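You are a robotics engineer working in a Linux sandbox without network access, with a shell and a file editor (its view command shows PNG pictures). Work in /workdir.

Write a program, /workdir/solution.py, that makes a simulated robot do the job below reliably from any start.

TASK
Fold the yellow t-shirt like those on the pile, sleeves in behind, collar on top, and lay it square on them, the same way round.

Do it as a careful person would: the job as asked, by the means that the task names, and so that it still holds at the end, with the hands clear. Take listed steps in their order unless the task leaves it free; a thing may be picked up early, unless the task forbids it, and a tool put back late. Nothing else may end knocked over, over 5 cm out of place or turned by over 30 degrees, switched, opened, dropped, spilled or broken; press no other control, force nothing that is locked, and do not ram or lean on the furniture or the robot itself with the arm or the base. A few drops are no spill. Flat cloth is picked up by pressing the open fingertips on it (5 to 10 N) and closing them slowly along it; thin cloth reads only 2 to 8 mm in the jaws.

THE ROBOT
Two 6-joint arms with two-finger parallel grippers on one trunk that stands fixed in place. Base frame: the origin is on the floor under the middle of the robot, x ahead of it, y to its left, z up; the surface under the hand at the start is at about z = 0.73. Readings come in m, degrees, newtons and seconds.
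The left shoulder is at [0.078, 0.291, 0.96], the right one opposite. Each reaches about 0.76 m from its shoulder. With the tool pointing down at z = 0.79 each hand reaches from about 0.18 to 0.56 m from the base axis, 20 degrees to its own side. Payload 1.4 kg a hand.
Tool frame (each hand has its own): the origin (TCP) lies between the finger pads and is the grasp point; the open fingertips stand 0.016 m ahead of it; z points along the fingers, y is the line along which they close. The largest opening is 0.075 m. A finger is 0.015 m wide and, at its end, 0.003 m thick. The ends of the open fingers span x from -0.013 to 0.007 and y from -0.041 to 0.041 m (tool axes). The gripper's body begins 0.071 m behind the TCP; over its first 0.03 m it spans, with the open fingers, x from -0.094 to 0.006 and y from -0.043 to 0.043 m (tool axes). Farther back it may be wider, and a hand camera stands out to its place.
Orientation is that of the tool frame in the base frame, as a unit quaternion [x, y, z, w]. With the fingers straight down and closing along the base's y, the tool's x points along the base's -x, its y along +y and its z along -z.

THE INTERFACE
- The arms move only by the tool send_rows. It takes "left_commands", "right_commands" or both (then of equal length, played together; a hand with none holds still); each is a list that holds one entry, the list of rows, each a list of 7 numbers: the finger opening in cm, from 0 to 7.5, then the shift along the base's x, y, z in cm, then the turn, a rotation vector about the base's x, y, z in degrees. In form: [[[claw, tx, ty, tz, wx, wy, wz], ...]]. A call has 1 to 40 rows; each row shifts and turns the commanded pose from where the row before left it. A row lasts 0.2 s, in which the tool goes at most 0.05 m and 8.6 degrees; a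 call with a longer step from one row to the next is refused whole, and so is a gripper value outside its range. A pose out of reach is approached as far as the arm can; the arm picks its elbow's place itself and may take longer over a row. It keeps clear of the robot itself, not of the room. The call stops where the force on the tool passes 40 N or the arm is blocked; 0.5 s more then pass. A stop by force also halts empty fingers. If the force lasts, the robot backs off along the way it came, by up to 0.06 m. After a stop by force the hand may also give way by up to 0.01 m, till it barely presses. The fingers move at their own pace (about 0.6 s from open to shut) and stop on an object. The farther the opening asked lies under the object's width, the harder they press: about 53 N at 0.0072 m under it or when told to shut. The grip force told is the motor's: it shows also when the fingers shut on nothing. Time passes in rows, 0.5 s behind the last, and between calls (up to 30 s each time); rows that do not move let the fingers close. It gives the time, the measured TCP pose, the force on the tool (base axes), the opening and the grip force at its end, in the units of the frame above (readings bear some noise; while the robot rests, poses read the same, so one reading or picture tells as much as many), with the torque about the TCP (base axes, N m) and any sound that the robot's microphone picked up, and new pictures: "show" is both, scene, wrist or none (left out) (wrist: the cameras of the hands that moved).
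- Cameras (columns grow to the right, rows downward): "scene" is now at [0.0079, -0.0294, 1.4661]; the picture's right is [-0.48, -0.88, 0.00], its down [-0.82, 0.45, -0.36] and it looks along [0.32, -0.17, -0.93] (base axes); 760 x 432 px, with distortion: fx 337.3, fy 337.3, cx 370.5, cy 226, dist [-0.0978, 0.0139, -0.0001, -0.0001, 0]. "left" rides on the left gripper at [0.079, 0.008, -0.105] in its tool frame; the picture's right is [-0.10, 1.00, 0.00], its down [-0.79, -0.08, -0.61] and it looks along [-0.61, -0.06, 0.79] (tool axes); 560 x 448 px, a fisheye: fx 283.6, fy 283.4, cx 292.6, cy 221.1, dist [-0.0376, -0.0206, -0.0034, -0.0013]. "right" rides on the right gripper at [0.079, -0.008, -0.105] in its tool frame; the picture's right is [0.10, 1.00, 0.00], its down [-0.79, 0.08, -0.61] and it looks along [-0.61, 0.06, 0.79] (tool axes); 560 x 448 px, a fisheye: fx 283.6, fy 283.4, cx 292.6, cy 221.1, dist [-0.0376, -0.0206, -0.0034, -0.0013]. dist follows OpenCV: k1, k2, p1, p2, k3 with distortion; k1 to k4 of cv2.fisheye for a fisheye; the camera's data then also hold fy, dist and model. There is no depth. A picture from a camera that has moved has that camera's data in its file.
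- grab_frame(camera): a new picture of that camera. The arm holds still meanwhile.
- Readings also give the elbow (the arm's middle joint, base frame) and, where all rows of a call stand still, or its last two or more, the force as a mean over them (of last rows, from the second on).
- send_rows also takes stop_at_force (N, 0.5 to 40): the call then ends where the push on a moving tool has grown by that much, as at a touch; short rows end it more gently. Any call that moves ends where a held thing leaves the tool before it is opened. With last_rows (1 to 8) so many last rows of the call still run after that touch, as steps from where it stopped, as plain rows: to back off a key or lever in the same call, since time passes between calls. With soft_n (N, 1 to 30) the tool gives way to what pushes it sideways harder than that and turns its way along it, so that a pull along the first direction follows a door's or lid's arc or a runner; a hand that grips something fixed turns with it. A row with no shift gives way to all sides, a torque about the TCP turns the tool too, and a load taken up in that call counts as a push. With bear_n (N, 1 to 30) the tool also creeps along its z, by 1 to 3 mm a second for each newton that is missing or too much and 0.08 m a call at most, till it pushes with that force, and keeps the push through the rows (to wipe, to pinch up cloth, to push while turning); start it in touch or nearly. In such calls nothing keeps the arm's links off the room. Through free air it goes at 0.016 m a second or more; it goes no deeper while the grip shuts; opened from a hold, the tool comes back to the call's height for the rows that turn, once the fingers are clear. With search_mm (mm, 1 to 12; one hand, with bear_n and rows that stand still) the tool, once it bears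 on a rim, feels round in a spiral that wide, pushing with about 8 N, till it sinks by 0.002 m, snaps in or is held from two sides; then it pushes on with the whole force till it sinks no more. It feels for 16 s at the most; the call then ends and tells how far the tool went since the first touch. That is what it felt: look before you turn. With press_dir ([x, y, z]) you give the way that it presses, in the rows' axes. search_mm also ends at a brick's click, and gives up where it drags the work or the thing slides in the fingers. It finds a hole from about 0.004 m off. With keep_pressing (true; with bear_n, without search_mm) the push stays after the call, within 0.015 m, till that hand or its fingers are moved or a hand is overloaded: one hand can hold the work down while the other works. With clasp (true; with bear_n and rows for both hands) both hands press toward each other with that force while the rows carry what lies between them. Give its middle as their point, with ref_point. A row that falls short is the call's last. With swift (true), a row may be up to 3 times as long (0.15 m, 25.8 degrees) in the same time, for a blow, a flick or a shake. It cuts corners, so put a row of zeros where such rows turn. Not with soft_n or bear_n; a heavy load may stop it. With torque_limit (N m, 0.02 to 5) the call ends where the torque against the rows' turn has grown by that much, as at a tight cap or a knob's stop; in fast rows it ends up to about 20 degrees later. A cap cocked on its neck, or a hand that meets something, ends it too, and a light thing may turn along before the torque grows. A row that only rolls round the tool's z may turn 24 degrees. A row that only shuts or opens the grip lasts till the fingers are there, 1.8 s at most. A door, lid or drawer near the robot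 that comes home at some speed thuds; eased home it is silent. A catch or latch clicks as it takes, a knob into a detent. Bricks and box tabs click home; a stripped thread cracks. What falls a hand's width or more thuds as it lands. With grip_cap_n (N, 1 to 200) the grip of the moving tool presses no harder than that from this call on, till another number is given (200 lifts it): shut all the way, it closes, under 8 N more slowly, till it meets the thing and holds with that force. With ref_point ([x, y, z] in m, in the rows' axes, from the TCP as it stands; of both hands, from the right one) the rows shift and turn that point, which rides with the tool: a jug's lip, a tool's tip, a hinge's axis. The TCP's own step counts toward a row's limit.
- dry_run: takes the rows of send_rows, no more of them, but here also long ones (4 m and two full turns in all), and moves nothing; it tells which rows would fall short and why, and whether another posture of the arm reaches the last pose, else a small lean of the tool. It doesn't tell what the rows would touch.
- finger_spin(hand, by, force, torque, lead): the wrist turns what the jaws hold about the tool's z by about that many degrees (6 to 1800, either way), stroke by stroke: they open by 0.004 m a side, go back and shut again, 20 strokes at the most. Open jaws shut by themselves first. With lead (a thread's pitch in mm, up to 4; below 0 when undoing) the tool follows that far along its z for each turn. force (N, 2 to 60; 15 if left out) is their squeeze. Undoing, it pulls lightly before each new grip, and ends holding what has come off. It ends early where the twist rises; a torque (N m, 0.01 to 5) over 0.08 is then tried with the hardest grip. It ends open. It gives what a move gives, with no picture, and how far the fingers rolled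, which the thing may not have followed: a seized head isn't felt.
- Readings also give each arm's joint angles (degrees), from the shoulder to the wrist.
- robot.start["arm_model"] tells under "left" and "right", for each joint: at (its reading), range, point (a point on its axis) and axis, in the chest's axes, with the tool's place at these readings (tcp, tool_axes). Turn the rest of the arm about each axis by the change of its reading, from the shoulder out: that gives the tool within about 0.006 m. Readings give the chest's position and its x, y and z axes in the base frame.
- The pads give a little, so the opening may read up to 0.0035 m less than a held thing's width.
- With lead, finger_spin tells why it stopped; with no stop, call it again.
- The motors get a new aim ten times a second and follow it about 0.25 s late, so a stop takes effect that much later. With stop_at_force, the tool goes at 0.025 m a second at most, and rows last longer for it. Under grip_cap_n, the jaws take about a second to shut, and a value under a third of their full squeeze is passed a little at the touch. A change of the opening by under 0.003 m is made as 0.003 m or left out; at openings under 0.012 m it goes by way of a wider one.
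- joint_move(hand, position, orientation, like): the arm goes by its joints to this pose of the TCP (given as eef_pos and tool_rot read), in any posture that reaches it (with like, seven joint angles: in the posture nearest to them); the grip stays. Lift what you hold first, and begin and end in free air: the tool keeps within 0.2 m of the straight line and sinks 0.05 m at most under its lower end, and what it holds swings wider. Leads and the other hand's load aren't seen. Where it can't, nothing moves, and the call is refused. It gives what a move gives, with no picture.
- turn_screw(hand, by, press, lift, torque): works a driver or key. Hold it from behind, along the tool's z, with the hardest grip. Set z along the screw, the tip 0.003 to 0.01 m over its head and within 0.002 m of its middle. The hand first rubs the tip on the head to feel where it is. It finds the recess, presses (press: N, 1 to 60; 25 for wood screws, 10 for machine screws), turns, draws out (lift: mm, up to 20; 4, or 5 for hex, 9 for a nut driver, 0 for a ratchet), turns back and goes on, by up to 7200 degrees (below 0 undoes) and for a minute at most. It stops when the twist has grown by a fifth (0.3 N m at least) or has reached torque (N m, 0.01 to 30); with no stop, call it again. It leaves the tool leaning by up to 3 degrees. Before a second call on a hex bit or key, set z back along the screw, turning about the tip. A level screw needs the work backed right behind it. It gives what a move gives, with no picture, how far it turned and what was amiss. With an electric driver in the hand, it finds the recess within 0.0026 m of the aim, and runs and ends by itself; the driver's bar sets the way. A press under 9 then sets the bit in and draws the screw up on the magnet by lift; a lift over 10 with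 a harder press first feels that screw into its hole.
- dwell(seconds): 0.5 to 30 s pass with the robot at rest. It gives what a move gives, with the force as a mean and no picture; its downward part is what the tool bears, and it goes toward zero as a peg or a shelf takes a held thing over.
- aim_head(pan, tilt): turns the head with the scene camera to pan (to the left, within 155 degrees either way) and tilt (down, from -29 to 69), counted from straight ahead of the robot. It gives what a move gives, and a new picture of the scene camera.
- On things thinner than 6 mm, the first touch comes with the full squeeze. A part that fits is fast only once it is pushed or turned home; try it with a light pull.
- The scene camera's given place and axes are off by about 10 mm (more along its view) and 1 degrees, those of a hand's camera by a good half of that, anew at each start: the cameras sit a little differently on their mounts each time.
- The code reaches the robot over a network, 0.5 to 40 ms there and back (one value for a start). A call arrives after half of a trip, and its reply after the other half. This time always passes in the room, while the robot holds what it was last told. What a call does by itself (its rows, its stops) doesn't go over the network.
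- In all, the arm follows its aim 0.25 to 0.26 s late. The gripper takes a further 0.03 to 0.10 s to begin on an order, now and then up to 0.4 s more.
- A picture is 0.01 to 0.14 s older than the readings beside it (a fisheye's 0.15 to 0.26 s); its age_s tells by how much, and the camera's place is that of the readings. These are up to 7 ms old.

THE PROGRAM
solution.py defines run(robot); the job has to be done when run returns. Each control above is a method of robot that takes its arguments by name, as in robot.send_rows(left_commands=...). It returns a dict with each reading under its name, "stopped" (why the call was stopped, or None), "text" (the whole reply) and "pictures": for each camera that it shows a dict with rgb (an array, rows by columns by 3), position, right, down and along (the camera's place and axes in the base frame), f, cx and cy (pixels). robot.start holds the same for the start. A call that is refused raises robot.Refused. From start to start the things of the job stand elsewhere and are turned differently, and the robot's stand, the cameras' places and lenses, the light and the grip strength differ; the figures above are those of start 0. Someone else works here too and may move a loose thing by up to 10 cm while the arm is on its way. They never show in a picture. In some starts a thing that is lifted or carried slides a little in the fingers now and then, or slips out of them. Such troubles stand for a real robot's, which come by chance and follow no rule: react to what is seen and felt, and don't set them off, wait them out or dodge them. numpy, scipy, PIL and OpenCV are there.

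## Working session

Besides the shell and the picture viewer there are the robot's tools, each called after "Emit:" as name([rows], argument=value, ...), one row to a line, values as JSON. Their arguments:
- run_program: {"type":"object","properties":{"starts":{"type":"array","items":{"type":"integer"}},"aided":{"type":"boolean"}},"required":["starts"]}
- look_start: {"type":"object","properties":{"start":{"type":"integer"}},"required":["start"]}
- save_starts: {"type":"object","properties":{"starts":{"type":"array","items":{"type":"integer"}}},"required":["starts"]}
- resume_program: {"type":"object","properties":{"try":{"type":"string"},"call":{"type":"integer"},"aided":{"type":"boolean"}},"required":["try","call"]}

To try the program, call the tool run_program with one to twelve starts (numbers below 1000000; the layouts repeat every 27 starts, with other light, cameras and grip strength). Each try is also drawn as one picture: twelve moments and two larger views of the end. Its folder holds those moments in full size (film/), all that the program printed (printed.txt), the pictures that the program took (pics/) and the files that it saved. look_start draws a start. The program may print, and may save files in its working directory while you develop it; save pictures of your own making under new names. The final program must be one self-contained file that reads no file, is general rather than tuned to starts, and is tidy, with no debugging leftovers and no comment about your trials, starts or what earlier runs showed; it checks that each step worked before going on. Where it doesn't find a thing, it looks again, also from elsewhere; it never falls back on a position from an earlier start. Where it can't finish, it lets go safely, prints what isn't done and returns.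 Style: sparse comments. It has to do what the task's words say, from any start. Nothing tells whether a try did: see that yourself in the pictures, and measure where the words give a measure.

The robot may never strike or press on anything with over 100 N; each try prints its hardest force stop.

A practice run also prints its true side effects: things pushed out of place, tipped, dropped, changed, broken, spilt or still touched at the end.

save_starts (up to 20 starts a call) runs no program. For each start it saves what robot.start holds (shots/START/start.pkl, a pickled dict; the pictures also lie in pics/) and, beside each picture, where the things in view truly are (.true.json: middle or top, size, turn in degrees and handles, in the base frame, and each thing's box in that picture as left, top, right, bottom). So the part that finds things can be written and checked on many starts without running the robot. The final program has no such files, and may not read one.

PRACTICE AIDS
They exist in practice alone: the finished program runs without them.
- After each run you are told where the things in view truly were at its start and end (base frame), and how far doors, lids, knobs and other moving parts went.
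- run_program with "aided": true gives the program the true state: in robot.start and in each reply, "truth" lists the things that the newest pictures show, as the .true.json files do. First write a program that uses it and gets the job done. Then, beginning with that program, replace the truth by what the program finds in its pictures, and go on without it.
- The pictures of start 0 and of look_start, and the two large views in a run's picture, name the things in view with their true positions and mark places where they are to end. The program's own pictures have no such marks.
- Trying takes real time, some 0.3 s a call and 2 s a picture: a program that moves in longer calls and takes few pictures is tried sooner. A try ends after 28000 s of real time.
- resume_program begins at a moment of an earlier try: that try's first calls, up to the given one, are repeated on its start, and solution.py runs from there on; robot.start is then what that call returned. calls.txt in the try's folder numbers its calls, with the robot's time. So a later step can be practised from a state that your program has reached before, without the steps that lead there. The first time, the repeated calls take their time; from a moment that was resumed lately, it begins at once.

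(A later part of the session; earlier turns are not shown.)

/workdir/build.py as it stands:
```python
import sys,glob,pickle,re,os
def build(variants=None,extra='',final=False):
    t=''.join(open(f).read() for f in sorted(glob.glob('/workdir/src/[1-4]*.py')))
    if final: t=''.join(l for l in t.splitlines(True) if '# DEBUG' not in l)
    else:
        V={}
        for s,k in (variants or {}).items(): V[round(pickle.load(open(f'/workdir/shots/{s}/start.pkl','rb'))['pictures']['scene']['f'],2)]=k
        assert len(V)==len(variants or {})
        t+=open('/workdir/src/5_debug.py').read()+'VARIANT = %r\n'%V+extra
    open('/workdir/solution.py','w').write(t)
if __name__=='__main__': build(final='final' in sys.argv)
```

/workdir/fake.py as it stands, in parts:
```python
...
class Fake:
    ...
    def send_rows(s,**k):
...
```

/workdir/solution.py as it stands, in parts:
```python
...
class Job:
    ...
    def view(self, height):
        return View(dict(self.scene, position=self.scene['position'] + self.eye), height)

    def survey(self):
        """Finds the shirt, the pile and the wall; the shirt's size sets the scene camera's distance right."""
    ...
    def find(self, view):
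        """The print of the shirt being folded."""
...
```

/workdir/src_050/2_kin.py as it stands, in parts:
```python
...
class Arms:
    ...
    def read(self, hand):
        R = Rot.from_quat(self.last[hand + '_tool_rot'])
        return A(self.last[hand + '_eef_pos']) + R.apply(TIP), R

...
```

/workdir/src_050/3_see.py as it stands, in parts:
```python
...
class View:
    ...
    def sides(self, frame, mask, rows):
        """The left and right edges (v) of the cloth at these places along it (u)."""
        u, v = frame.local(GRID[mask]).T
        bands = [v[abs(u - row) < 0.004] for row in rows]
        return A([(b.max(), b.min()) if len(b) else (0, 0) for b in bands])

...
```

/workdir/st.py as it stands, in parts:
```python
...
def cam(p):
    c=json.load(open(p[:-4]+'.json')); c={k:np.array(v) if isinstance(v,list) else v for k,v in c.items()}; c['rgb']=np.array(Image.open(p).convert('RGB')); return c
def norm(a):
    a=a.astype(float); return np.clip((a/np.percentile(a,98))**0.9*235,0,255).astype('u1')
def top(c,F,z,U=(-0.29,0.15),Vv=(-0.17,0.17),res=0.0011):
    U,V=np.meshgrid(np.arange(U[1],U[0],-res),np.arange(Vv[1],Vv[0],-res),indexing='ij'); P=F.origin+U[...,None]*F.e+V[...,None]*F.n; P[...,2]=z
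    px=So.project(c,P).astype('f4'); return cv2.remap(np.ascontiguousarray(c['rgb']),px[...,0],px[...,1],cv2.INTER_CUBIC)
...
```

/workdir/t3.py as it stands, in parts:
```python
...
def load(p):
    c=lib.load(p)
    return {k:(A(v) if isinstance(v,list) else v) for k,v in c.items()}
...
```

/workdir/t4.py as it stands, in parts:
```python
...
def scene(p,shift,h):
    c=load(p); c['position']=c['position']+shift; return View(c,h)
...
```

View /workdir/v/b.png

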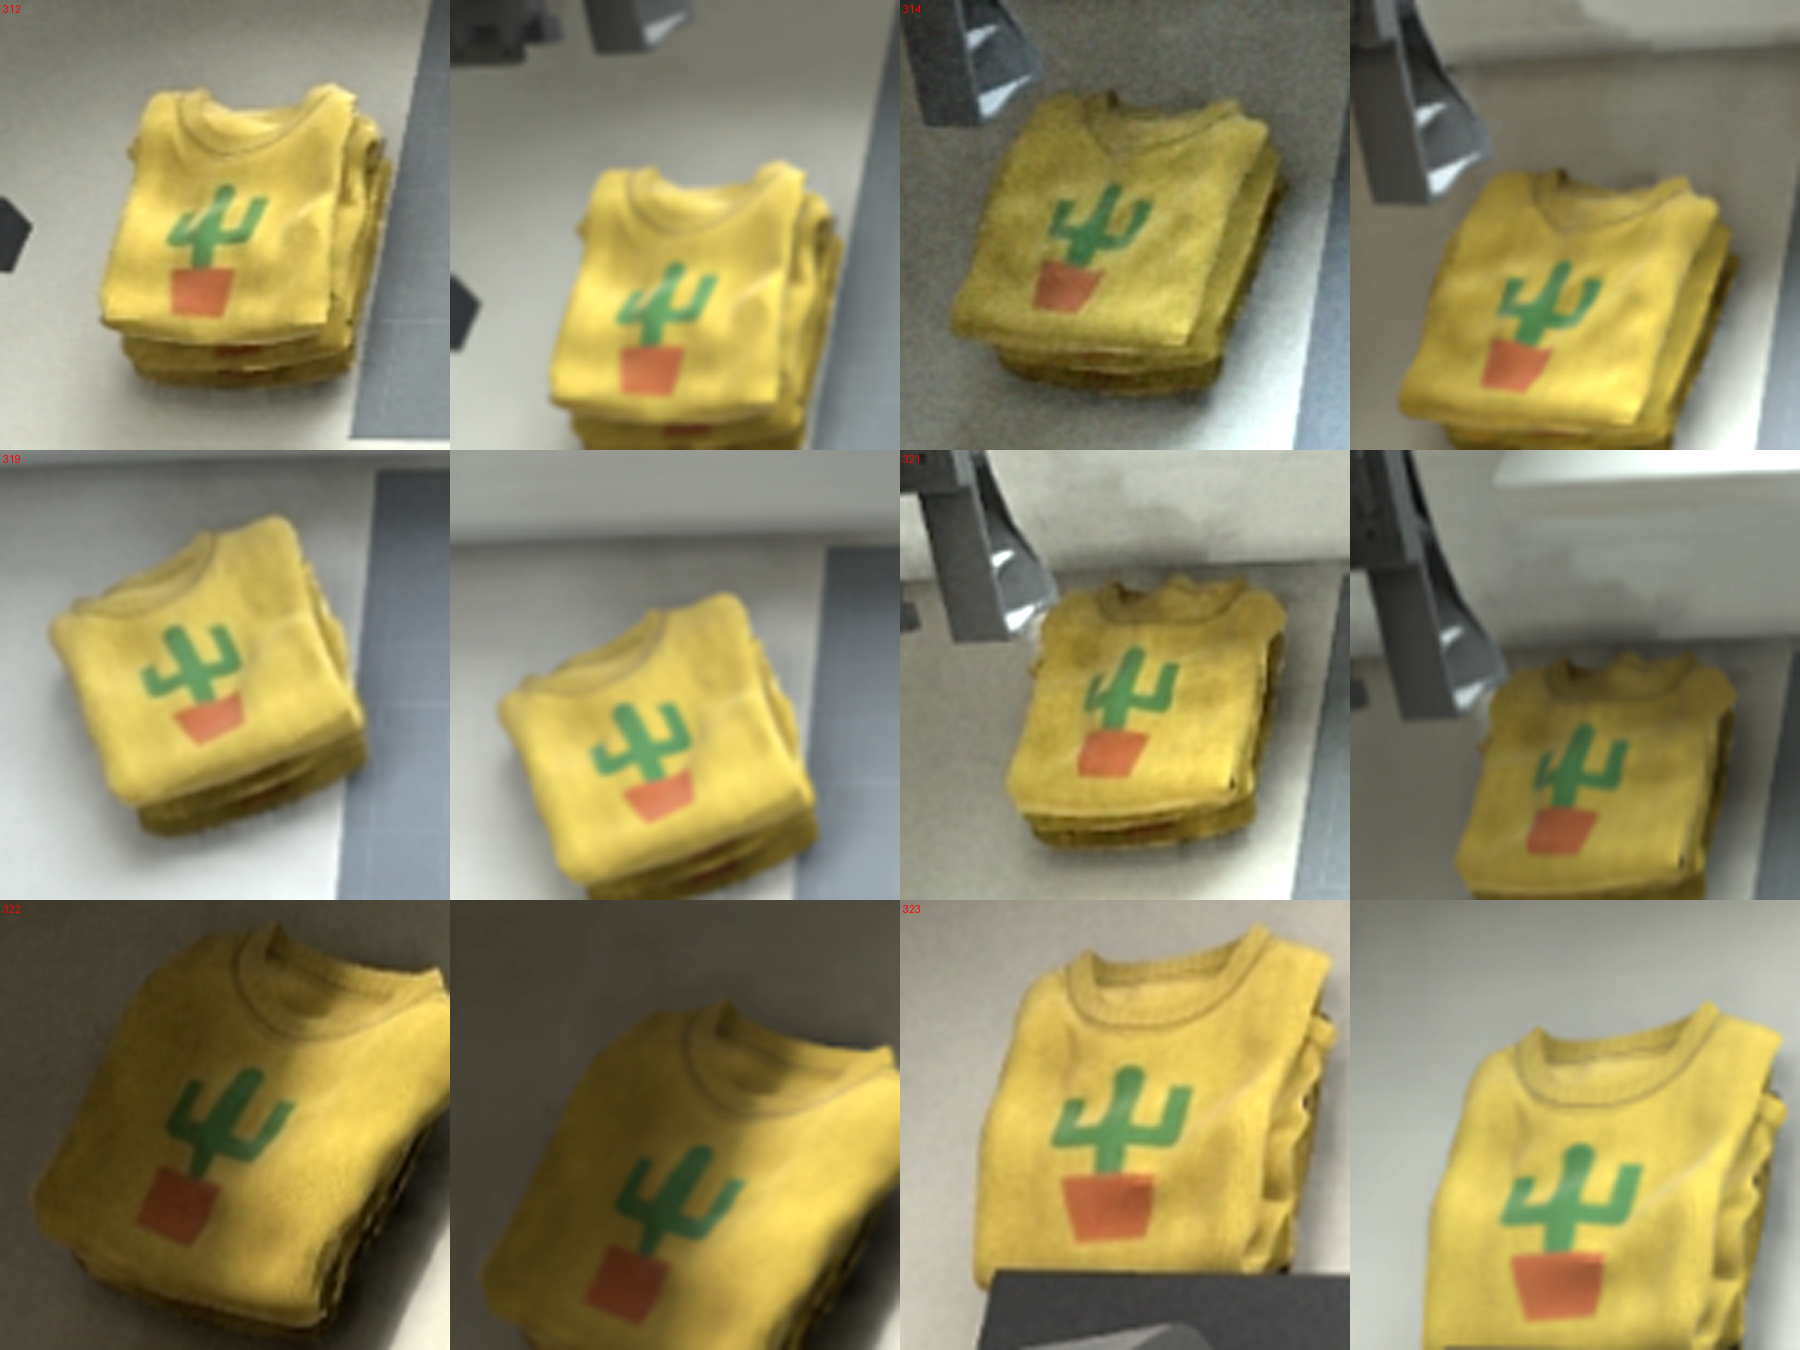

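```bash
cd /workdir && cat gs.py; echo ----; cat gj.py; echo ----; cat src/5_debug.py; echo ----; cat b.py; grep -n "DEBUG" src/*.py | cut -c1-220
```

```text
import sys,glob,re,numpy as np
rows=[]
for run in sys.argv[1].split(','):
  for d in sorted(glob.glob(f'runs/{run}_start*')):
    L=open(d+'/log.txt').read()
    if '#packet' not in L: continue
    L=L[L.index('#packet'):].split('\n'); sides=eval(re.search(r'(\[\[.*\]\])',L[0])[1]); w=sides[2][0]-sides[2][1]
    G=[l for l in L if l.startswith('gather')]; loc=[l for l in L if 'locate' in l][:2]
    if len(G)<3: continue
    for h in 'lr':
        def P(l):
            m=re.search(r'\| '+h+r' (\S+) (\S+) (\S+) \((\S+) (\S+) (\S+)\) e\[(.*?),(.*?),(.*?)\] Fz (\S+) g (.*?)/(\d+)',l); return [float(x) for x in m.groups()] if m else None
        a,b,c=P(G[0]),P(G[1]),P(G[2]); lo=[l for l in loc if 'locate '+h in l][0]; m=re.search(r'd \[.*?,.*?,(.*?)\] rot \[(.*?),.*k (\S+)',lo)
        if not c or c[10]>20: continue
        s=1 if h=='r' else -1
        rows.append((c[10],'%s %s w%3d g%4.1f/%2d | dz%3s rot%3d k%s | touch z%3d tilt%3d lean%3d F%2d | end z%3d lean%3d F%2d ey%3d'%(d[5:].replace('_start',' ').ljust(6),h,w*1000,c[10],c[11],m[1],s*int(m[2]),m[3],b[2]*1000-730,b[4],s*b[5],b[9],c[2]*1000-730,s*c[5],c[9],-s*c[7])))
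rows.sort()
k=int(sys.argv[2])
for r in rows[:k]+[(0,'...')]+rows[k::4]: print(r[1])
print(len(rows))
----
import sys,glob,re
for run in sys.argv[1].split(','):
  for d in sorted(glob.glob(f'runs/{run}_start*')):
    L=open(d+'/log.txt').read().split('\n'); I=[i for i,l in enumerate(L) if l.startswith('gather')]
    if len(I)<4: continue
    loc=[L[I[0]+1],L[I[0]+2]]; out=d[5:].ljust(12)
    for k,h in enumerate('lr'):
        try:
            m=re.search(r' d \[(.*?)\] rot \[(.*?)\] k (\S+)',loc[k]); out+=' | %s dz%3s rot %-9s'%(h,m[1].split(',')[2],m[2])
            for i in I[1:4]:
                g=re.search(r'\| '+h+r' \S+ \S+ (\S+) \((\S+) (\S+) (\S+)\) e\S+ Fz (\S+)',L[i]); out+=' %s/%2s/%3s F%2s'%(g[1][2:],g[3],g[4],g[5])
        except Exception as e: out+=' ?'
    print(out,'JAM' if 'limit at' in L[I[3]+1] else '')
----


import time as _time, json as _json, sys as _sys
_T0 = _time.time()
np.set_printoptions(precision=3, suppress=True, linewidth=200)
def _fmt(v):
    if isinstance(v, np.ndarray): return str(v.round(3).tolist()).replace(', ', ',')
    if isinstance(v, dict): return ' '.join(k[0] + _fmt(x) for k, x in v.items())
    return '%.3f' % v if isinstance(v, float) else str(v)
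def log(*a): print(*[_fmt(v) for v in a], file=open('log.txt', 'a'))
def note(tag, *a):
    if tag == 'locate' and hasattr(locate, 'info'):
        x, n = locate.info; return log('   locate', a[0][0], 'change', (a[1][:2] * 1000).round().astype(int), 'd', (x[:3] * 1000).round().astype(int), 'rot', np.degrees(x[3:]).round().astype(int), 'k %.2f n %d' % (a[2], n))
    log('  #' + tag, *a)
_go, _route, _N = Arms.go, Room.route, [0]
_JOB = []
def _truth(L):
    T = L.get('truth') or []
    t = [t for t in T if t['name'] == 'yellow t-shirt']; p = [t for t in T if t['name'].startswith('folded')]
    if t and p:
        p.sort(key=lambda q: -q['centre'][2]); F = Frame(p[0]['centre'], p[0]['yaw'] + 90); t = t[0]
        if np.linalg.norm(F.local(A(t['centre']))) > 0.1: F = Frame((0, 0), 0)
        try: log('  #truth corners', F.local(A(t['corners'])), 'own', F.local(A(t['own_corners'])), 'neck', F.local(A(t['neck'])), 'top', t['top_z'], 'pile', [(q['centre'][:2], q['yaw'] + 90) for q in p])
        except Exception as e: log('  #truth', repr(e), str(t))
def _logged(s, stops, show=None):
    f = _sys._getframe(1)
    if f.f_code.co_name == 'must': f = f.f_back
    tag = f.f_code.co_name
    if tag == 'look': tag = 'look_' + f.f_back.f_code.co_name
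    ok = _go(s, stops, show); L = s.last
    msg = '%-16s r%.0f t%.1f' % (tag[:16], _time.time() - _T0, L['time'])
    for h in SIDE:
        if any(h in k.tips for k in stops):
            p, R = s.read(h); want = [k.tips[h] for k in stops if h in k.tips][-1] - s.drift[h]
            msg += ' | %s %.3f %.3f %.3f (%d %d %d) e%s Fz %.0f g %.1f/%.0f' % (h[0], *p, *angles_of(R), _fmt(((p - want) * 1000).round().astype(int)), L[h + '_wrist_force'][2], L[h + '_finger_gap'] * 1000, L[h + '_finger_force'])
    log(msg)
    for line in L['text'].split('\n'):
        if line and line.split(':')[0].split('_')[0] not in ('time', 'left', 'right', 'chest position', 'chest axes', 'head pan, tilt', 'stops so far') and 'joints allow' not in line and 'pictures' not in line and 'hardest' not in line: log('    !', line[:200])
    if show and type(s.robot).__name__ != 'Fake':
        from PIL import Image
        _N[0] += 1
        for name, c in L.get('pictures', {}).items():
            f = 'p%02d_%s_%s' % (_N[0], tag, name); d = {k: (v.tolist() if hasattr(v, 'tolist') else v) for k, v in c.items() if k != 'rgb'}
            if name in SIDE: d.update(tip=s.read(name)[0].tolist(), quat=L[name + '_tool_rot'], gap=s.gap(name), drift=s.drift[name].tolist(), lens=_JOB[0].lens[name].tolist())
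            else: d.update(eye=_JOB[0].eye.tolist(), truth=L.get('truth'))
            Image.fromarray(c['rgb']).save(f + '.png'); _json.dump(d, open(f + '.json', 'w'))
        if show != 'wrist': _truth(L)
    return ok
def _routed(s, stops, *a, **k):
    _route(s, stops, *a, **k)
    for q in stops:
        o = s.strain(q.tips, A([[q.angles[h] for h in q.tips]]))[0]
        if o.max() > 0.004: log('      posture', _sys._getframe(1).f_code.co_name, q.tips, {h: A(v).round() for h, v in q.angles.items()}, 'bad %.3f' % o.max(), (['reach', 'close', 'q4', 'q6', 'table', 'wall', 'side', 'stand', 'sill', 'pile'] * len(q.tips) + ['arms'])[o.argmax()])
    return stops
Arms.go, Room.route = _logged, _routed
_init = Job.__init__
def _made(s, robot):
    _init(s, robot); _JOB[:] = [s]
    k = VARIANT.get(round(robot.start['pictures']['scene']['f'], 2) if 'scene' in robot.start['pictures'] else 0, {}); s.__dict__.update(k); log('variant', str(k))
Job.__init__ = _made
def inspect(j):
    P = j.room.pile
    j.arms.go(j.room.route([Stop({'left': P.at(-0.02, 0.0, 0.22)}, {'left': (P.heading, -25, 0)}, 7.5)], (1, 1, 1)), 'wrist'); j.look()
def peek(j):
    j.look()
def snap(j):
    a = j.arms; ask = dict(a.asked); lack = dict(a.lack); rows = a.rows
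    a.rows = lambda stops: {h: [[a.claw[h], 0, 0, 0, 0, 0, 0]] for h in SIDE}
    a.go([Stop({h: a.tip(h) for h in SIDE})], 'both'); del a.rows
----
from build import build
build()
src/3_see.py:226:    locate.info = x, count  # DEBUG
src/4_job.py:99:            note('locate', hand, drift - self.arms.drift[hand], share)  # DEBUG
src/4_job.py:129:        note('lens', self.lens)  # DEBUG
src/4_job.py:205:        note('side', side, far, shirt.origin, shirt.heading, goal.origin, goal.heading, span, back)  # DEBUG
src/4_job.py:253:        note('beyond', np.sum((v * side > 0.125) & (v * side < 0.2)) * RES ** 2 * 1e4)  # DEBUG
src/4_job.py:264:        note('strip', strip.origin, strip.heading, view.sides(strip, mask, [-0.16, -0.09, 0, 0.09, 0.16]))  # DEBUG
src/4_job.py:283:        note('half', ahead, bend, behind)  # DEBUG
src/4_job.py:292:        note('length', np.ptp(u[abs(v) < 0.07]))  # DEBUG
src/4_job.py:323:        note('effort', best)  # DEBUG
src/4_job.py:330:        note('effort', best)  # DEBUG
src/4_job.py:360:            note('pile', room.pile.origin, room.pile.heading, push)  # DEBUG
src/4_job.py:372:                note('pile again', push)  # DEBUG
src/4_job.py:426:        note('packet', packet.origin, packet.heading, low.sides(packet, mask, [-0.055, -0.03, 0, 0.03, 0.06]), np.ptp(u))  # DEBUG
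src/4_job.py:430:        note('peep', steps, peep)  # DEBUG
src/4_job.py:459:        note('aside', rolled, aside)  # DEBUG
src/4_job.py:462:        note('pile print', now.distance(mark), now.heading - mark.heading)  # DEBUG
src/4_job.py:490:        peek(self)  # DEBUG
src/4_job.py:515:        note('top', pile.local(top.origin), top.heading - pile.heading)  # DEBUG
src/4_job.py:535:            note('returned', home.local(self.room.pile.origin), self.room.pile.heading - home.heading)  # DEBUG
src/4_job.py:551:                note('AGAIN', why)  # DEBUG
src/4_job.py:583:        inspect(self)  # DEBUG
```

```bash
cd /workdir && ls runs | tail -50 | tr '\n' ' '; echo; grep -n -A40 "gather" runs/049_start340/printed.txt | cut -c1-260 | head -90
```

```text
046_start130 046_start131 047_start108 047_start118 047_start217 047_start218 047_start222 047_start224 047_start225 047_start228 047_start231 047_start233 047_start240 047_start242 048_start300 048_start301 048_start302 048_start303 048_start304 048_start305 048_start306 048_start307 048_start308 048_start309 048_start310 048_start311 049_start324 049_start326 049_start327 049_start329 049_start332 049_start333 049_start334 049_start340 049_start341 049_start342 049_start345 049_start349 050_start312 050_start313 050_start314 050_start315 050_start316 050_start317 050_start318 050_start319 050_start320 050_start321 050_start322 050_start323 
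```

```bash
cd /workdir && grep -A32 "#packet" runs/049_start340/log.txt | cut -c1-230; python3 gs.py 044,046,047,049 14
```

```text
  #packet [0.389,-0.012,0.73] -1.488 [[0.077,-0.077],[0.082,-0.08],[0.084,-0.084],[0.087,-0.087],[0.086,-0.092]] 0.196
  #peep [0.002,0.0] 0.000
gather           r898 t110.4 | l 0.364 0.065 0.789 (-1 12 -12) e[2,2,4] Fz 2 g 55.7/0 | r 0.364 -0.086 0.790 (-1 12 12) e[3,0,6] Fz 1 g 56.0/0
   locate l change [-5,5] d [24,11,-1] rot [2,-1,-1] k 1.00 n 281
   locate r change [-7,1] d [19,-6,-1] rot [-2,-1,-1] k 0.97 n 297
gather           r912 t112.8 | l 0.365 0.051 0.741 (-1 11 -12) e[-2,3,1] Fz 2 g 55.7/0 | r 0.366 -0.079 0.741 (-1 11 11) e[0,-1,2] Fz 2 g 56.0/0
gather           r923 t113.8 | l 0.364 0.052 0.738 (-1 11 -12) e[-3,4,-3] Fz 2 g 56.0/0 | r 0.363 -0.081 0.737 (-1 11 11) e[-3,-3,-4] Fz 2 g 56.0/0
gather           r956 t116.4 | l 0.364 0.028 0.738 (-1 11 -18) e[-1,4,2] Fz 7 g 22.3/2 | r 0.367 -0.058 0.735 (-1 11 17) e[0,-4,0] Fz 5 g 22.3/1
gather           r985 t118.0 | l 0.365 0.022 0.740 (-1 11 -21) e[-1,0,5] Fz 7 g 5.2/56 | r 0.368 -0.051 0.736 (-1 12 19) e[1,0,3] Fz 7 g 5.8/56
gather           r1019 t119.8 | l 0.362 0.050 0.776 (-1 10 -12) e[-4,2,-7] Fz -2 g 56.0/0
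gather           r1042 t120.7 | r 0.370 -0.050 0.738 (-1 12 30) e[3,1,3] Fz 2 g 5.8/56
gather           r1076 t122.5 | l 0.367 0.043 0.741 (-1 11 -10) e[0,1,3] Fz 2 g 67.3/0
gather           r1093 t123.4 | l 0.364 0.046 0.737 (-1 11 -9) e[-2,4,-4] Fz 3 g 67.0/0
gather           r1157 t126.0 | l 0.364 0.019 0.737 (-1 11 -15) e[-1,5,2] Fz 8 g 25.2/0
gather           r1192 t127.7 | l 0.366 0.010 0.739 (-1 11 -18) e[0,0,5] Fz 10 g 7.8/15
lift             r1240 t130.1 | l 0.334 0.019 0.890 (-1 10 -34) e[-2,5,-8] Fz -2 g 7.2/12 | r 0.336 -0.057 0.889 (-1 11 33) e[-1,-4,-10] Fz -2 g 5.8/56
  #truth corners [[0.404,-0.1],[0.43,0.036],[0.249,0.046],[0.264,-0.096]] own [[0.405,0.013],[0.39,-0.055],[0.361,-0.02],[0.366,-0.003]] neck [0.418,-0.008] top 0.915 pile [([0.321, 0.321], 8.0), ([0.314, 0.328], 5.0)]
  #aside 0.001 -0.000
  #pile print 0.000 -0.051
stack            r1327 t136.4 | l 0.320 0.373 0.797 (5 12 -33) e[1,5,4] Fz 1 g 7.2/12 | r 0.336 0.277 0.800 (5 12 34) e[0,1,8] Fz 1 g 5.8/56
stack            r1420 t139.1 | l 0.313 0.425 0.905 (6 10 -20) e[0,-3,-6] Fz -2 g 30.2/0 | r 0.340 0.217 0.903 (5 10 33) e[-2,0,-16] Fz -1 g 29.9/0
look_peek        r1428 t142.7 | l 0.338 0.334 1.077 (0 48 0) e[-2,1,-3] Fz 0 g 30.2/0 | r 0.345 -0.318 1.076 (0 49 0) e[-1,3,-3] Fz -2 g 29.9/0
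  #truth corners [[-0.079,-0.083],[0.08,-0.083],[0.078,0.086],[-0.087,0.068]] own [[0.076,0.035],[0.058,-0.035],[0.031,-0.001],[0.037,0.016]] neck [0.084,0.014] top 0.812 pile [([0.321, 0.321], 8.0), ([0.314, 0.328], 5.0)]
smooth           r1541 t150.7 | l 0.325 0.425 0.894 (6 10 -20) e[0,-5,-7] Fz -2 g 0.0/43 | r 0.347 0.244 0.884 (5 10 34) e[-4,1,-16] Fz -1 g 0.0/43
look_stack       r1548 t154.3 | l 0.338 0.335 1.073 (0 48 0) e[-2,2,-7] Fz 0 g 0.0/43 | r 0.347 -0.318 1.076 (0 49 0) e[1,3,-3] Fz 1 g 0.0/43
  #truth corners [[-0.079,-0.083],[0.085,-0.082],[0.08,0.088],[-0.087,0.068]] own [[0.076,0.034],[0.059,-0.036],[0.031,-0.001],[0.038,0.016]] neck [0.088,0.014] top 0.807 pile [([0.321, 0.321], 8.0), ([0.314, 0.328], 5.0)]
  #top [-0.016,0.002] 0.299
inspect          r1555 t157.0 | l 0.302 0.319 0.950 (6 -10 0) e[0,2,0] Fz -1 g 75.1/0
look_inspect     r1560 t159.4 | l 0.340 0.332 1.080 (0 49 0) e[0,-1,0] Fz 1 g 75.1/0 | r 0.347 -0.318 1.077 (0 49 0) e[1,2,-2] Fz -1 g 0.0/43
  #truth corners [[-0.079,-0.083],[0.085,-0.082],[0.08,0.088],[-0.087,0.068]] own [[0.076,0.034],[0.059,-0.036],[0.031,-0.001],[0.038,0.016]] neck [0.088,0.014] top 0.807 pile [([0.321, 0.321], 8.0), ([0.314, 0.328], 5.0)]
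...
0
```

```bash
cd /workdir && python3 b.py && python3 - <<'E'
import glob,json,numpy as np,cv2
from PIL import Image,ImageDraw
from st import cam,norm,top
import solution as So, pickle
P=sorted(glob.glob('runs/050_start321/pics/*_scene.png'))
class R: start=pickle.load(open('shots/0/start.pkl','rb'))
j=So.Job(R); j.scene=cam(P[2]); j.survey()
W=Image.new('RGB',(1800,400+448))
for k,p in enumerate(P[5:9]):
    j.scene=cam(p); m=j.find(j.view(0.008)); c=dict(j.scene,position=j.scene['position']+j.eye)
    im=Image.fromarray(norm(top(c,m,0.738,U=(-0.14,0.14),Vv=(-0.15,0.15),res=0.0007))); ImageDraw.Draw(im).text((3,3),p[-13:],fill='red'); W.paste(im,(k*440,0))
for k,p in enumerate(['055_left','055_right','072_left']):
    W.paste(Image.open(f'runs/050_start321/pics/{p}.png'),(k*570,400))
W.save('v/b.png')
E
rm -f log.txt; cp final_050.py solution.py
```

```text
(no output)
```

View /workdir/v/b.png

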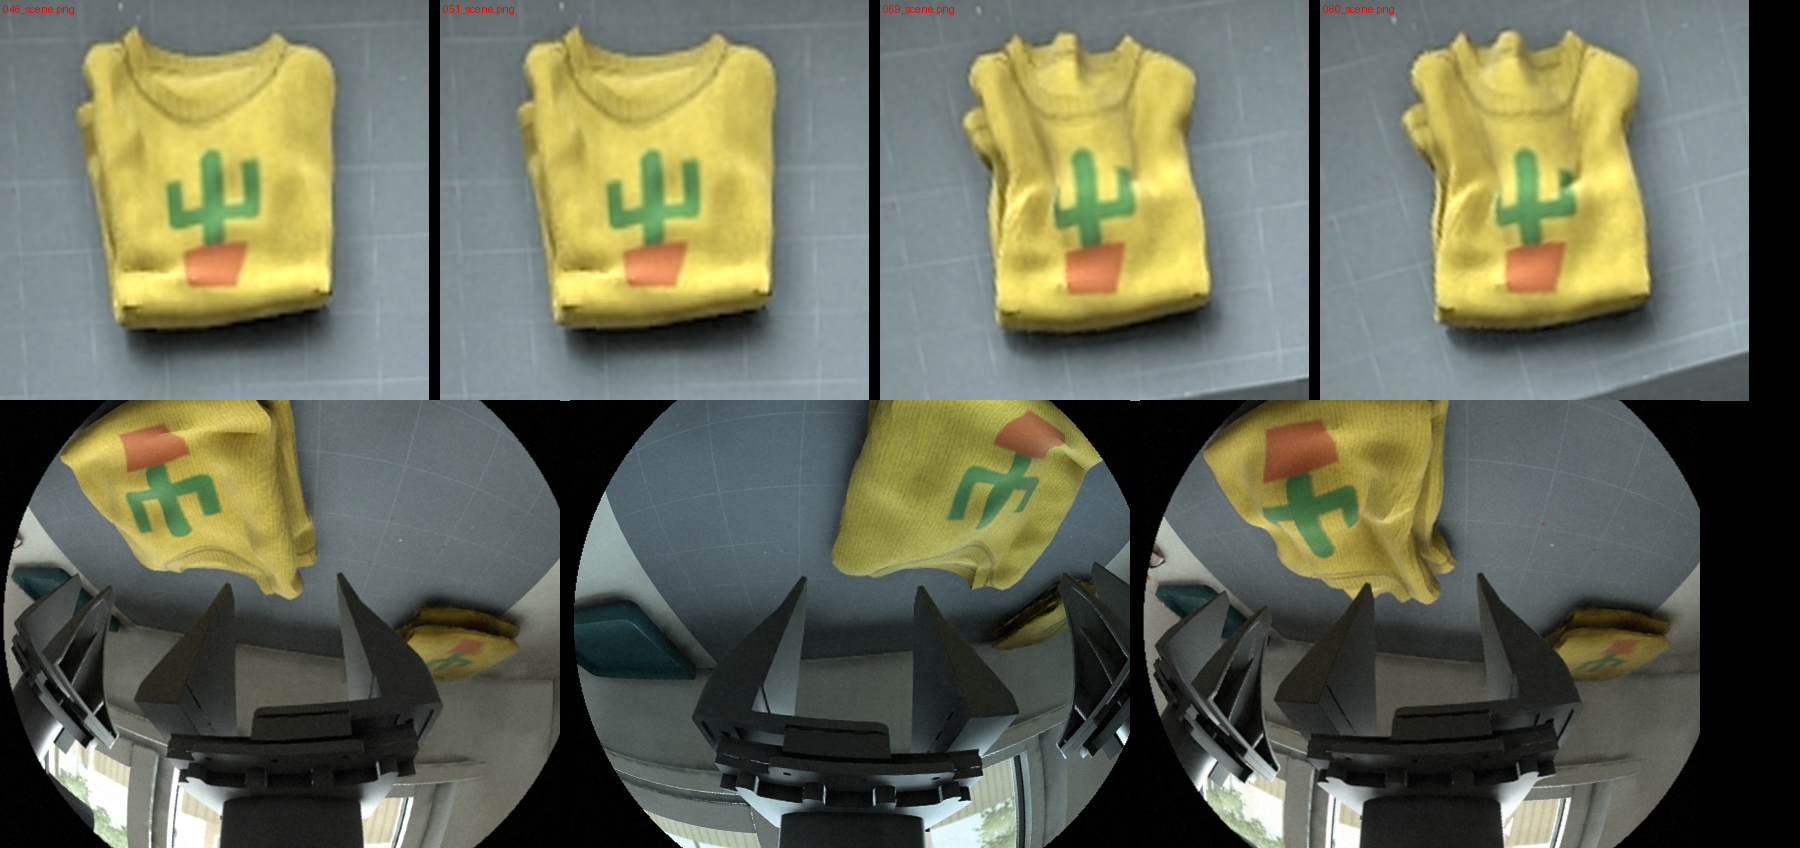

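```bash
cd /workdir && cat > gt.py <<'E'
import sys,glob,re,numpy as np
out=[]
for run in sys.argv[1].split(','):
  for d in sorted(glob.glob(f'runs/{run}_start*')):
    try: L=open(d+'/log.txt').read()
    except: continue
    if '#packet' not in L: continue
    pre=L[:L.index('#packet')]
    hp=[l for l in pre[pre.index('#strip'):].split('\n') if l.startswith('pinch')] if '#strip' in pre else []
    hg=re.findall(r'g (\S+)',hp[-1]) if hp else ''
    L=L[L.index('#packet'):].split('\n'); sides=eval(re.search(r'(\[\[.*\]\])',L[0])[1]); w=sides[2][0]-sides[2][1]
    G=[l for l in L if l.startswith('gather') or l.startswith('lift')]
    shut=[' '.join(a+':'+b for a,b in re.findall(r'\| (\w) .*? g (\S+)',l)) for l in G if any(float(x)<14 for x in re.findall(r' g ([\d.]+)/',l))]
    first=min([float(x) for x in re.findall(r':([\d.]+)/',shut[0])]) if shut else 0
    out.append((first,'%-13s w%3d half-pinch %-20s n%2d | %s'%(d[5:],w*1000,' '.join(hg),len(G),' || '.join(shut))))
for o in sorted(out): print(o[1])
E
python3 gt.py 042,044,046,047,049
```

```text
049_start340  w168 half-pinch 6.4/57 6.1/56        n12 | l:5.2/56 r:5.8/56 || r:5.8/56 || l:7.8/15 || l:7.2/12 r:5.8/56
049_start324  w186 half-pinch 6.6/22 5.9/25        n 6 | l:5.9/53 r:8.6/45 || l:5.6/53 r:8.3/43
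042_start133  w203 half-pinch 7.3/27 6.6/24        n 5 | l:6.3/56 r:7.9/47 || l:6.3/56 r:7.9/46
044_start116  w169 half-pinch 7.8/20 7.5/18        n 5 | l:7.4/8 r:6.5/12 || l:7.0/6 r:6.0/9
044_start117  w180 half-pinch 7.1/19 7.1/24        n 5 | l:8.7/14 r:6.5/15 || l:7.7/11 r:6.5/13
046_start126  w187 half-pinch 6.6/59 5.1/59        n 6 | l:6.6/59 r:7.4/59 || l:6.6/58 r:7.4/58
042_start109  w184 half-pinch 7.0/17 7.6/23        n 5 | l:6.8/13 r:8.4/17 || l:6.4/11 r:8.0/15
042_start120  w179 half-pinch 6.8/23 7.2/24        n 5 | l:6.8/12 r:8.7/20 || l:6.8/12 r:8.4/18
046_start125  w186 half-pinch 7.4/24 6.8/22        n 6 | l:8.0/17 r:6.8/43 || l:7.6/16 r:6.6/42
047_start233  w170 half-pinch 7.5/18 7.1/24        n 6 | l:6.8/22 r:7.8/15 || l:6.5/21 r:7.1/12
049_start332  w156 half-pinch 7.6/22 6.7/29        n 6 | l:6.9/23 r:7.4/13 || l:6.6/20 r:7.2/11
042_start132  w176 half-pinch 6.7/21 6.5/18        n 5 | l:7.0/15 r:7.3/20 || l:6.9/14 r:7.0/19
044_start112  w188 half-pinch 7.3/21 6.6/19        n 5 | l:7.0/11 r:8.7/18 || l:6.8/10 r:8.5/16
049_start327  w170 half-pinch 7.9/24 7.3/23        n 6 | l:7.7/48 r:7.0/9 || l:7.5/47 r:6.6/8
049_start345  w196 half-pinch 7.4/18 7.0/18        n 6 | l:9.0/20 r:7.0/14 || l:8.6/18 r:6.4/12
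046_start131  w164 half-pinch 6.8/27 7.1/26        n 6 | l:7.1/12 r:7.8/11 || l:6.8/9 r:7.5/10
044_start123  w173 half-pinch 6.5/49 6.5/50        n 5 | l:7.2/14 r:7.2/13 || l:6.8/13 r:7.2/11
047_start108  w173 half-pinch 6.3/53 5.1/53        n 6 | l:7.2/15 r:8.1/13 || l:6.6/13 r:7.5/11
047_start218  w169 half-pinch 8.1/24 8.1/29        n 6 | l:7.9/14 r:7.2/16 || l:7.5/12 r:6.8/12
047_start224  w186 half-pinch 7.2/24 7.2/20        n 6 | l:7.2/17 r:7.2/13 || l:6.5/14 r:6.8/10
047_start240  w176 half-pinch 8.7/34 7.8/30        n 6 | l:7.2/17 r:7.8/18 || l:7.2/15 r:7.5/17
049_start349  w175 half-pinch 6.1/56 6.1/56        n 6 | l:7.2/18 r:8.0/50 || l:7.0/16 r:7.8/49
042_start110  w189 half-pinch 6.6/23 7.0/25        n 5 | l:8.0/18 r:7.3/16 || l:8.0/18 r:7.3/15
046_start113  w186 half-pinch 7.0/26 6.7/22        n 6 | l:8.6/21 r:7.3/39 || l:8.6/20 r:7.2/37
049_start329  w186 half-pinch 7.3/28 6.9/28        n 6 | l:8.1/35 r:7.3/20 || l:7.9/35 r:7.2/19
049_start342  w162 half-pinch 6.9/23 6.6/28        n 6 | l:8.3/17 r:7.3/14 || l:7.9/16 r:6.6/12
046_start119  w168 half-pinch 6.9/29 7.8/31        n 6 | l:7.4/17 r:7.7/10 || l:7.0/14 r:7.5/9
046_start128  w173 half-pinch 7.0/21 8.6/28        n 6 | l:7.4/17 r:7.4/13 || l:7.0/16 r:7.4/12
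047_start228  w191 half-pinch 8.3/24 7.4/25        n 6 | l:7.4/22 r:7.4/16 || l:7.0/21 r:7.0/14
047_start231  w173 half-pinch 7.2/23 6.2/19        n 6 | l:7.7/19 r:7.4/16 || l:7.0/15 r:7.2/16
047_start242  w178 half-pinch 7.4/19 7.0/20        n 6 | l:8.1/21 r:7.4/14 || l:7.8/19 r:7.0/13
042_start108  w186 half-pinch 6.6/23 6.9/22        n 5 | l:8.4/14 r:7.5/6 || l:8.1/13 r:4.8/53
042_start127  w178 half-pinch 6.6/28 6.9/25        n 5 | l:7.5/22 r:8.1/14 || l:7.2/20 r:7.8/12
044_start127  w179 half-pinch 5.1/56 6.6/28        n 5 | l:7.5/22 r:7.5/13 || l:7.2/20 r:7.2/11
046_start130  w190 half-pinch 7.0/23 6.1/22        n 6 | l:7.8/14 r:7.5/52 || l:7.3/11 r:7.3/50
049_start333  w186 half-pinch 7.3/26 7.3/20        n 6 | l:7.9/20 r:7.5/16 || l:7.7/18 r:7.0/14
042_start121  w168 half-pinch 6.8/26 7.2/22        n 5 | l:8.4/23 r:7.6/10 || l:8.4/22 r:7.2/9
042_start125  w196 half-pinch 7.2/19 7.0/18        n 5 | l:8.6/26 r:7.6/19 || l:8.4/24 r:7.2/17
042_start134  w167 half-pinch 7.6/22 7.3/21        n 5 | l:7.6/10 r:7.6/14 || l:7.3/8 r:7.3/13
044_start121  w187 half-pinch 6.1/54 5.3/55        n 5 | l:7.6/15 r:8.0/16 || l:7.2/12 r:7.6/14
044_start125  w178 half-pinch 7.2/19 7.0/21        n 5 | l:7.6/15 r:7.6/46 || l:7.2/14 r:7.4/46
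046_start124  w179 half-pinch 6.5/20 6.8/25        n 6 | l:7.6/18 r:8.1/15 || l:7.0/15 r:7.6/12
047_start217  w174 half-pinch 7.3/22 7.6/22        n 6 | l:8.1/17 r:7.6/11 || l:7.3/12 r:7.3/9
049_start341  w174 half-pinch 6.8/17 7.6/21        n 6 | l:7.6/21 r:8.0/23 || l:7.2/20 r:7.6/21
044_start111  w189 half-pinch 7.5/26 6.5/20        n 5 | l:8.7/15 r:7.7/17 || l:8.0/13 r:7.1/16
047_start222  w178 half-pinch 7.6/22 7.8/22        n 6 | l:8.4/17 r:7.7/49 || l:8.1/15 r:7.6/48
044_start114  w178 half-pinch 7.0/19 7.1/20        n 5 | l:8.3/14 r:7.8/14 || l:7.7/12 r:7.4/12
046_start108  w189 half-pinch 6.3/13 6.9/22        n 6 | l:7.8/51 r:8.1/19 || l:7.5/49 r:7.8/18
046_start129  w196 half-pinch 7.3/17 7.0/18        n 6 | l:7.8/23 r:8.1/50 || l:7.6/21 r:8.1/49
047_start225  w186 half-pinch 7.7/24 7.3/25        n10 | l:7.8/19 r:8.1/12 || l:7.5/17 r:7.6/9
049_start334  w178 half-pinch 8.3/31 10.1/53       n 6 | l:8.3/45 r:7.8/52 || l:8.1/44 r:7.8/52
044_start133  w176 half-pinch 7.3/21 6.9/24        n 5 | l:8.3/16 r:7.9/18 || l:8.3/15 r:7.6/17
046_start112  w185 half-pinch 11.8/57 10.7/53      n 6 | l:8.8/29 r:7.9/52 || l:8.6/28 r:7.7/51
044_start108  w190 half-pinch 7.5/26 7.5/19        n 5 | l:8.1/14 r:8.1/47 || l:7.5/10 r:8.1/46
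049_start326  w163 half-pinch 7.8/28 7.0/28        n 6 | l:8.3/12 r:8.7/13 || l:7.7/8 r:8.2/11
042_start115  w186 half-pinch 7.0/29 6.7/24        n 5 | l:8.4/21 r:8.6/23 || l:8.2/19 r:8.4/22
042_start122  w184 half-pinch 7.5/21 7.5/22        n 5 | l:8.4/18 r:8.7/20 || l:8.1/15 r:8.4/18
044_start120  w192 half-pinch 7.2/25 7.2/25        n 5 | l:8.4/14 r:8.7/17 || l:8.0/12 r:8.4/14
047_start118  w180 half-pinch 7.2/25 6.5/22        n 6 | l:8.4/16 r:8.6/22 || l:8.2/14 r:8.2/19
```

```bash
cd /workdir && cat > solution.py <<'E'
def run(robot):
    print(robot.start['text'])
    up = [[0, -0.3, 0, 1.2, 0, 0, 0]] * 3 + [[0, -0.3, 0, 2.2, 0, 0, 0]] * 6
    r = robot.send_rows(left_commands=[up], right_commands=[up], show='both')
    print(r['text'])
E
```

```text
(no output)
```

Emit:
resume_program(try="050_start321", call=44, aided=true)

```text
start 321: the program ran to its end; ended at 149 s after 1 calls; force stops 0; side effects: tee pile was pushed out of place; class tee is still touched; picture: runs/051_start321/film.png
truly, at the start (base frame, m): yellow t-shirt middle [0.424, 0.062, 0.732], its own corners (two of the hem, then the upper outer ends) [[0.242, 0.24, 0.732], [0.2, -0.058, 0.732], [0.491, -0.18, 0.733], [0.556, 0.276, 0.733]], the middle of its top edge [0.602, 0.037, 0.732], 100% lying open; folded yellow t-shirt middle [0.551, 0.469, 0.76], turned -88.0 degrees; folded yellow t-shirt middle [0.545, 0.473, 0.74], turned -90.0 degrees; checked towel middle [0.306, -0.391, 0.752], its own corners [[0.275, -0.285, 0.731], [0.234, -0.354, 0.731], [0.371, -0.509, 0.731], [0.386, -0.335, 0.737]], 22% lying open
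truly, at the end (base frame, m): yellow t-shirt middle [0.304, 0.016, 0.867], its own corners (two of the hem, then the upper outer ends) [[0.375, 0.048, 0.85], [0.383, 0.002, 0.854], [0.338, 0.045, 0.852], [0.33, -0.001, 0.862]], the middle of its top edge [0.396, 0.017, 0.864], 22% lying open; folded yellow t-shirt middle [0.555, 0.284, 0.76], turned -93.0 degrees; folded yellow t-shirt middle [0.55, 0.285, 0.74], turned -95.0 degrees; checked towel middle [0.306, -0.391, 0.752], its own corners [[0.275, -0.285, 0.731], [0.234, -0.354, 0.731], [0.371, -0.509, 0.731], [0.386, -0.335, 0.737]], 22% lying open
time: 146.8
left_eef_pos: [0.3587, 0.0582, 0.754]
left_tool_rot: [-0.075, 0.954, -0.154, 0.248]
left_wrist_force: [-0.4, 1.0, 8.6]
left_wrist_torque: [0.09, 0.02, -0.01]
left_finger_gap: 0.0055
left_finger_force: 52.9
left_joint angles: [36.7, 29.1, 0.0, 134.2, -16.8, 95.2, 44.1]
left_elbow: [0.1791, 0.211, 1.1912]
right_eef_pos: [0.3649, -0.0236, 0.7588]
right_tool_rot: [0.009, 0.953, 0.186, 0.238]
right_wrist_force: [-0.3, -1.1, 7.1]
right_wrist_torque: [-0.09, 0.03, 0.01]
right_finger_gap: 0.0051
right_finger_force: 52.8
right_joint angles: [38.5, 31.9, 0.0, 128.0, -15.0, 90.6, 39.4]
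right_elbow: [0.185, -0.201, 1.184]
left joints allow a turn about the tool's z of: [170.0, -70.0]
right joints allow a turn about the tool's z of: [80.0, -160.0]
chest position: [-0.0003, 0.0001, 0.9599]
chest axes: [[1.0, 0.0, 0.0002], [0.0, 1.0, 0.0], [-0.0002, 0.0, 1.0]]
head pan, tilt: [0.1, 68.8]
time: 149.1
left_eef_pos: [0.3118, 0.0681, 0.8982]
left_tool_rot: [-0.071, 0.966, -0.136, 0.21]
left_wrist_force: [0.5, 0.1, -2.6]
left_wrist_torque: [-0.09, -0.02, -0.04]
left_finger_gap: 0.0055
left_finger_force: 52.8
left_joint angles: [39.9, 0.0, 0.0, 126.7, 24.8, 95.4, 46.9]
left_elbow: [0.0749, 0.2871, 1.2239]
right_eef_pos: [0.3207, -0.0327, 0.9018]
right_tool_rot: [0.005, 0.964, 0.173, 0.204]
right_wrist_force: [1.9, 1.7, -2.1]
right_wrist_torque: [0.04, -0.05, 0.0]
right_finger_gap: 0.0051
right_finger_force: 52.8
right_joint angles: [41.6, 5.3, 0.0, 121.2, 22.6, 90.8, 42.0]
right_elbow: [0.0931, -0.2708, 1.223]
left joints allow a turn about the tool's z of: [170.0, -70.0]
right joints allow a turn about the tool's z of: [70.0, -170.0]
chest position: [-0.0001, 0.0001, 0.9599]
chest axes: [[1.0, 0.0, 0.0], [0.0, 1.0, 0.0], [0.0, 0.0, 1.0]]
head pan, tilt: [0.1, 68.8]
```

```bash
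cd /workdir && cp final_050.py solution.py && ls runs/051_start321/pics | tail -8 && python3 - <<'E'
import glob
from PIL import Image
P=sorted(glob.glob('runs/051_start321/pics/*.png'))[-3:]
W=Image.new('RGB',(1880,448)); x=0
for p in P:
    im=Image.open(p); W.paste(im,(x,0)); x+=im.width
W.save('v/b.png')
E
```

```text
063_left.json
063_left.png
063_right.json
063_right.png
063_scene.json
063_scene.png
```

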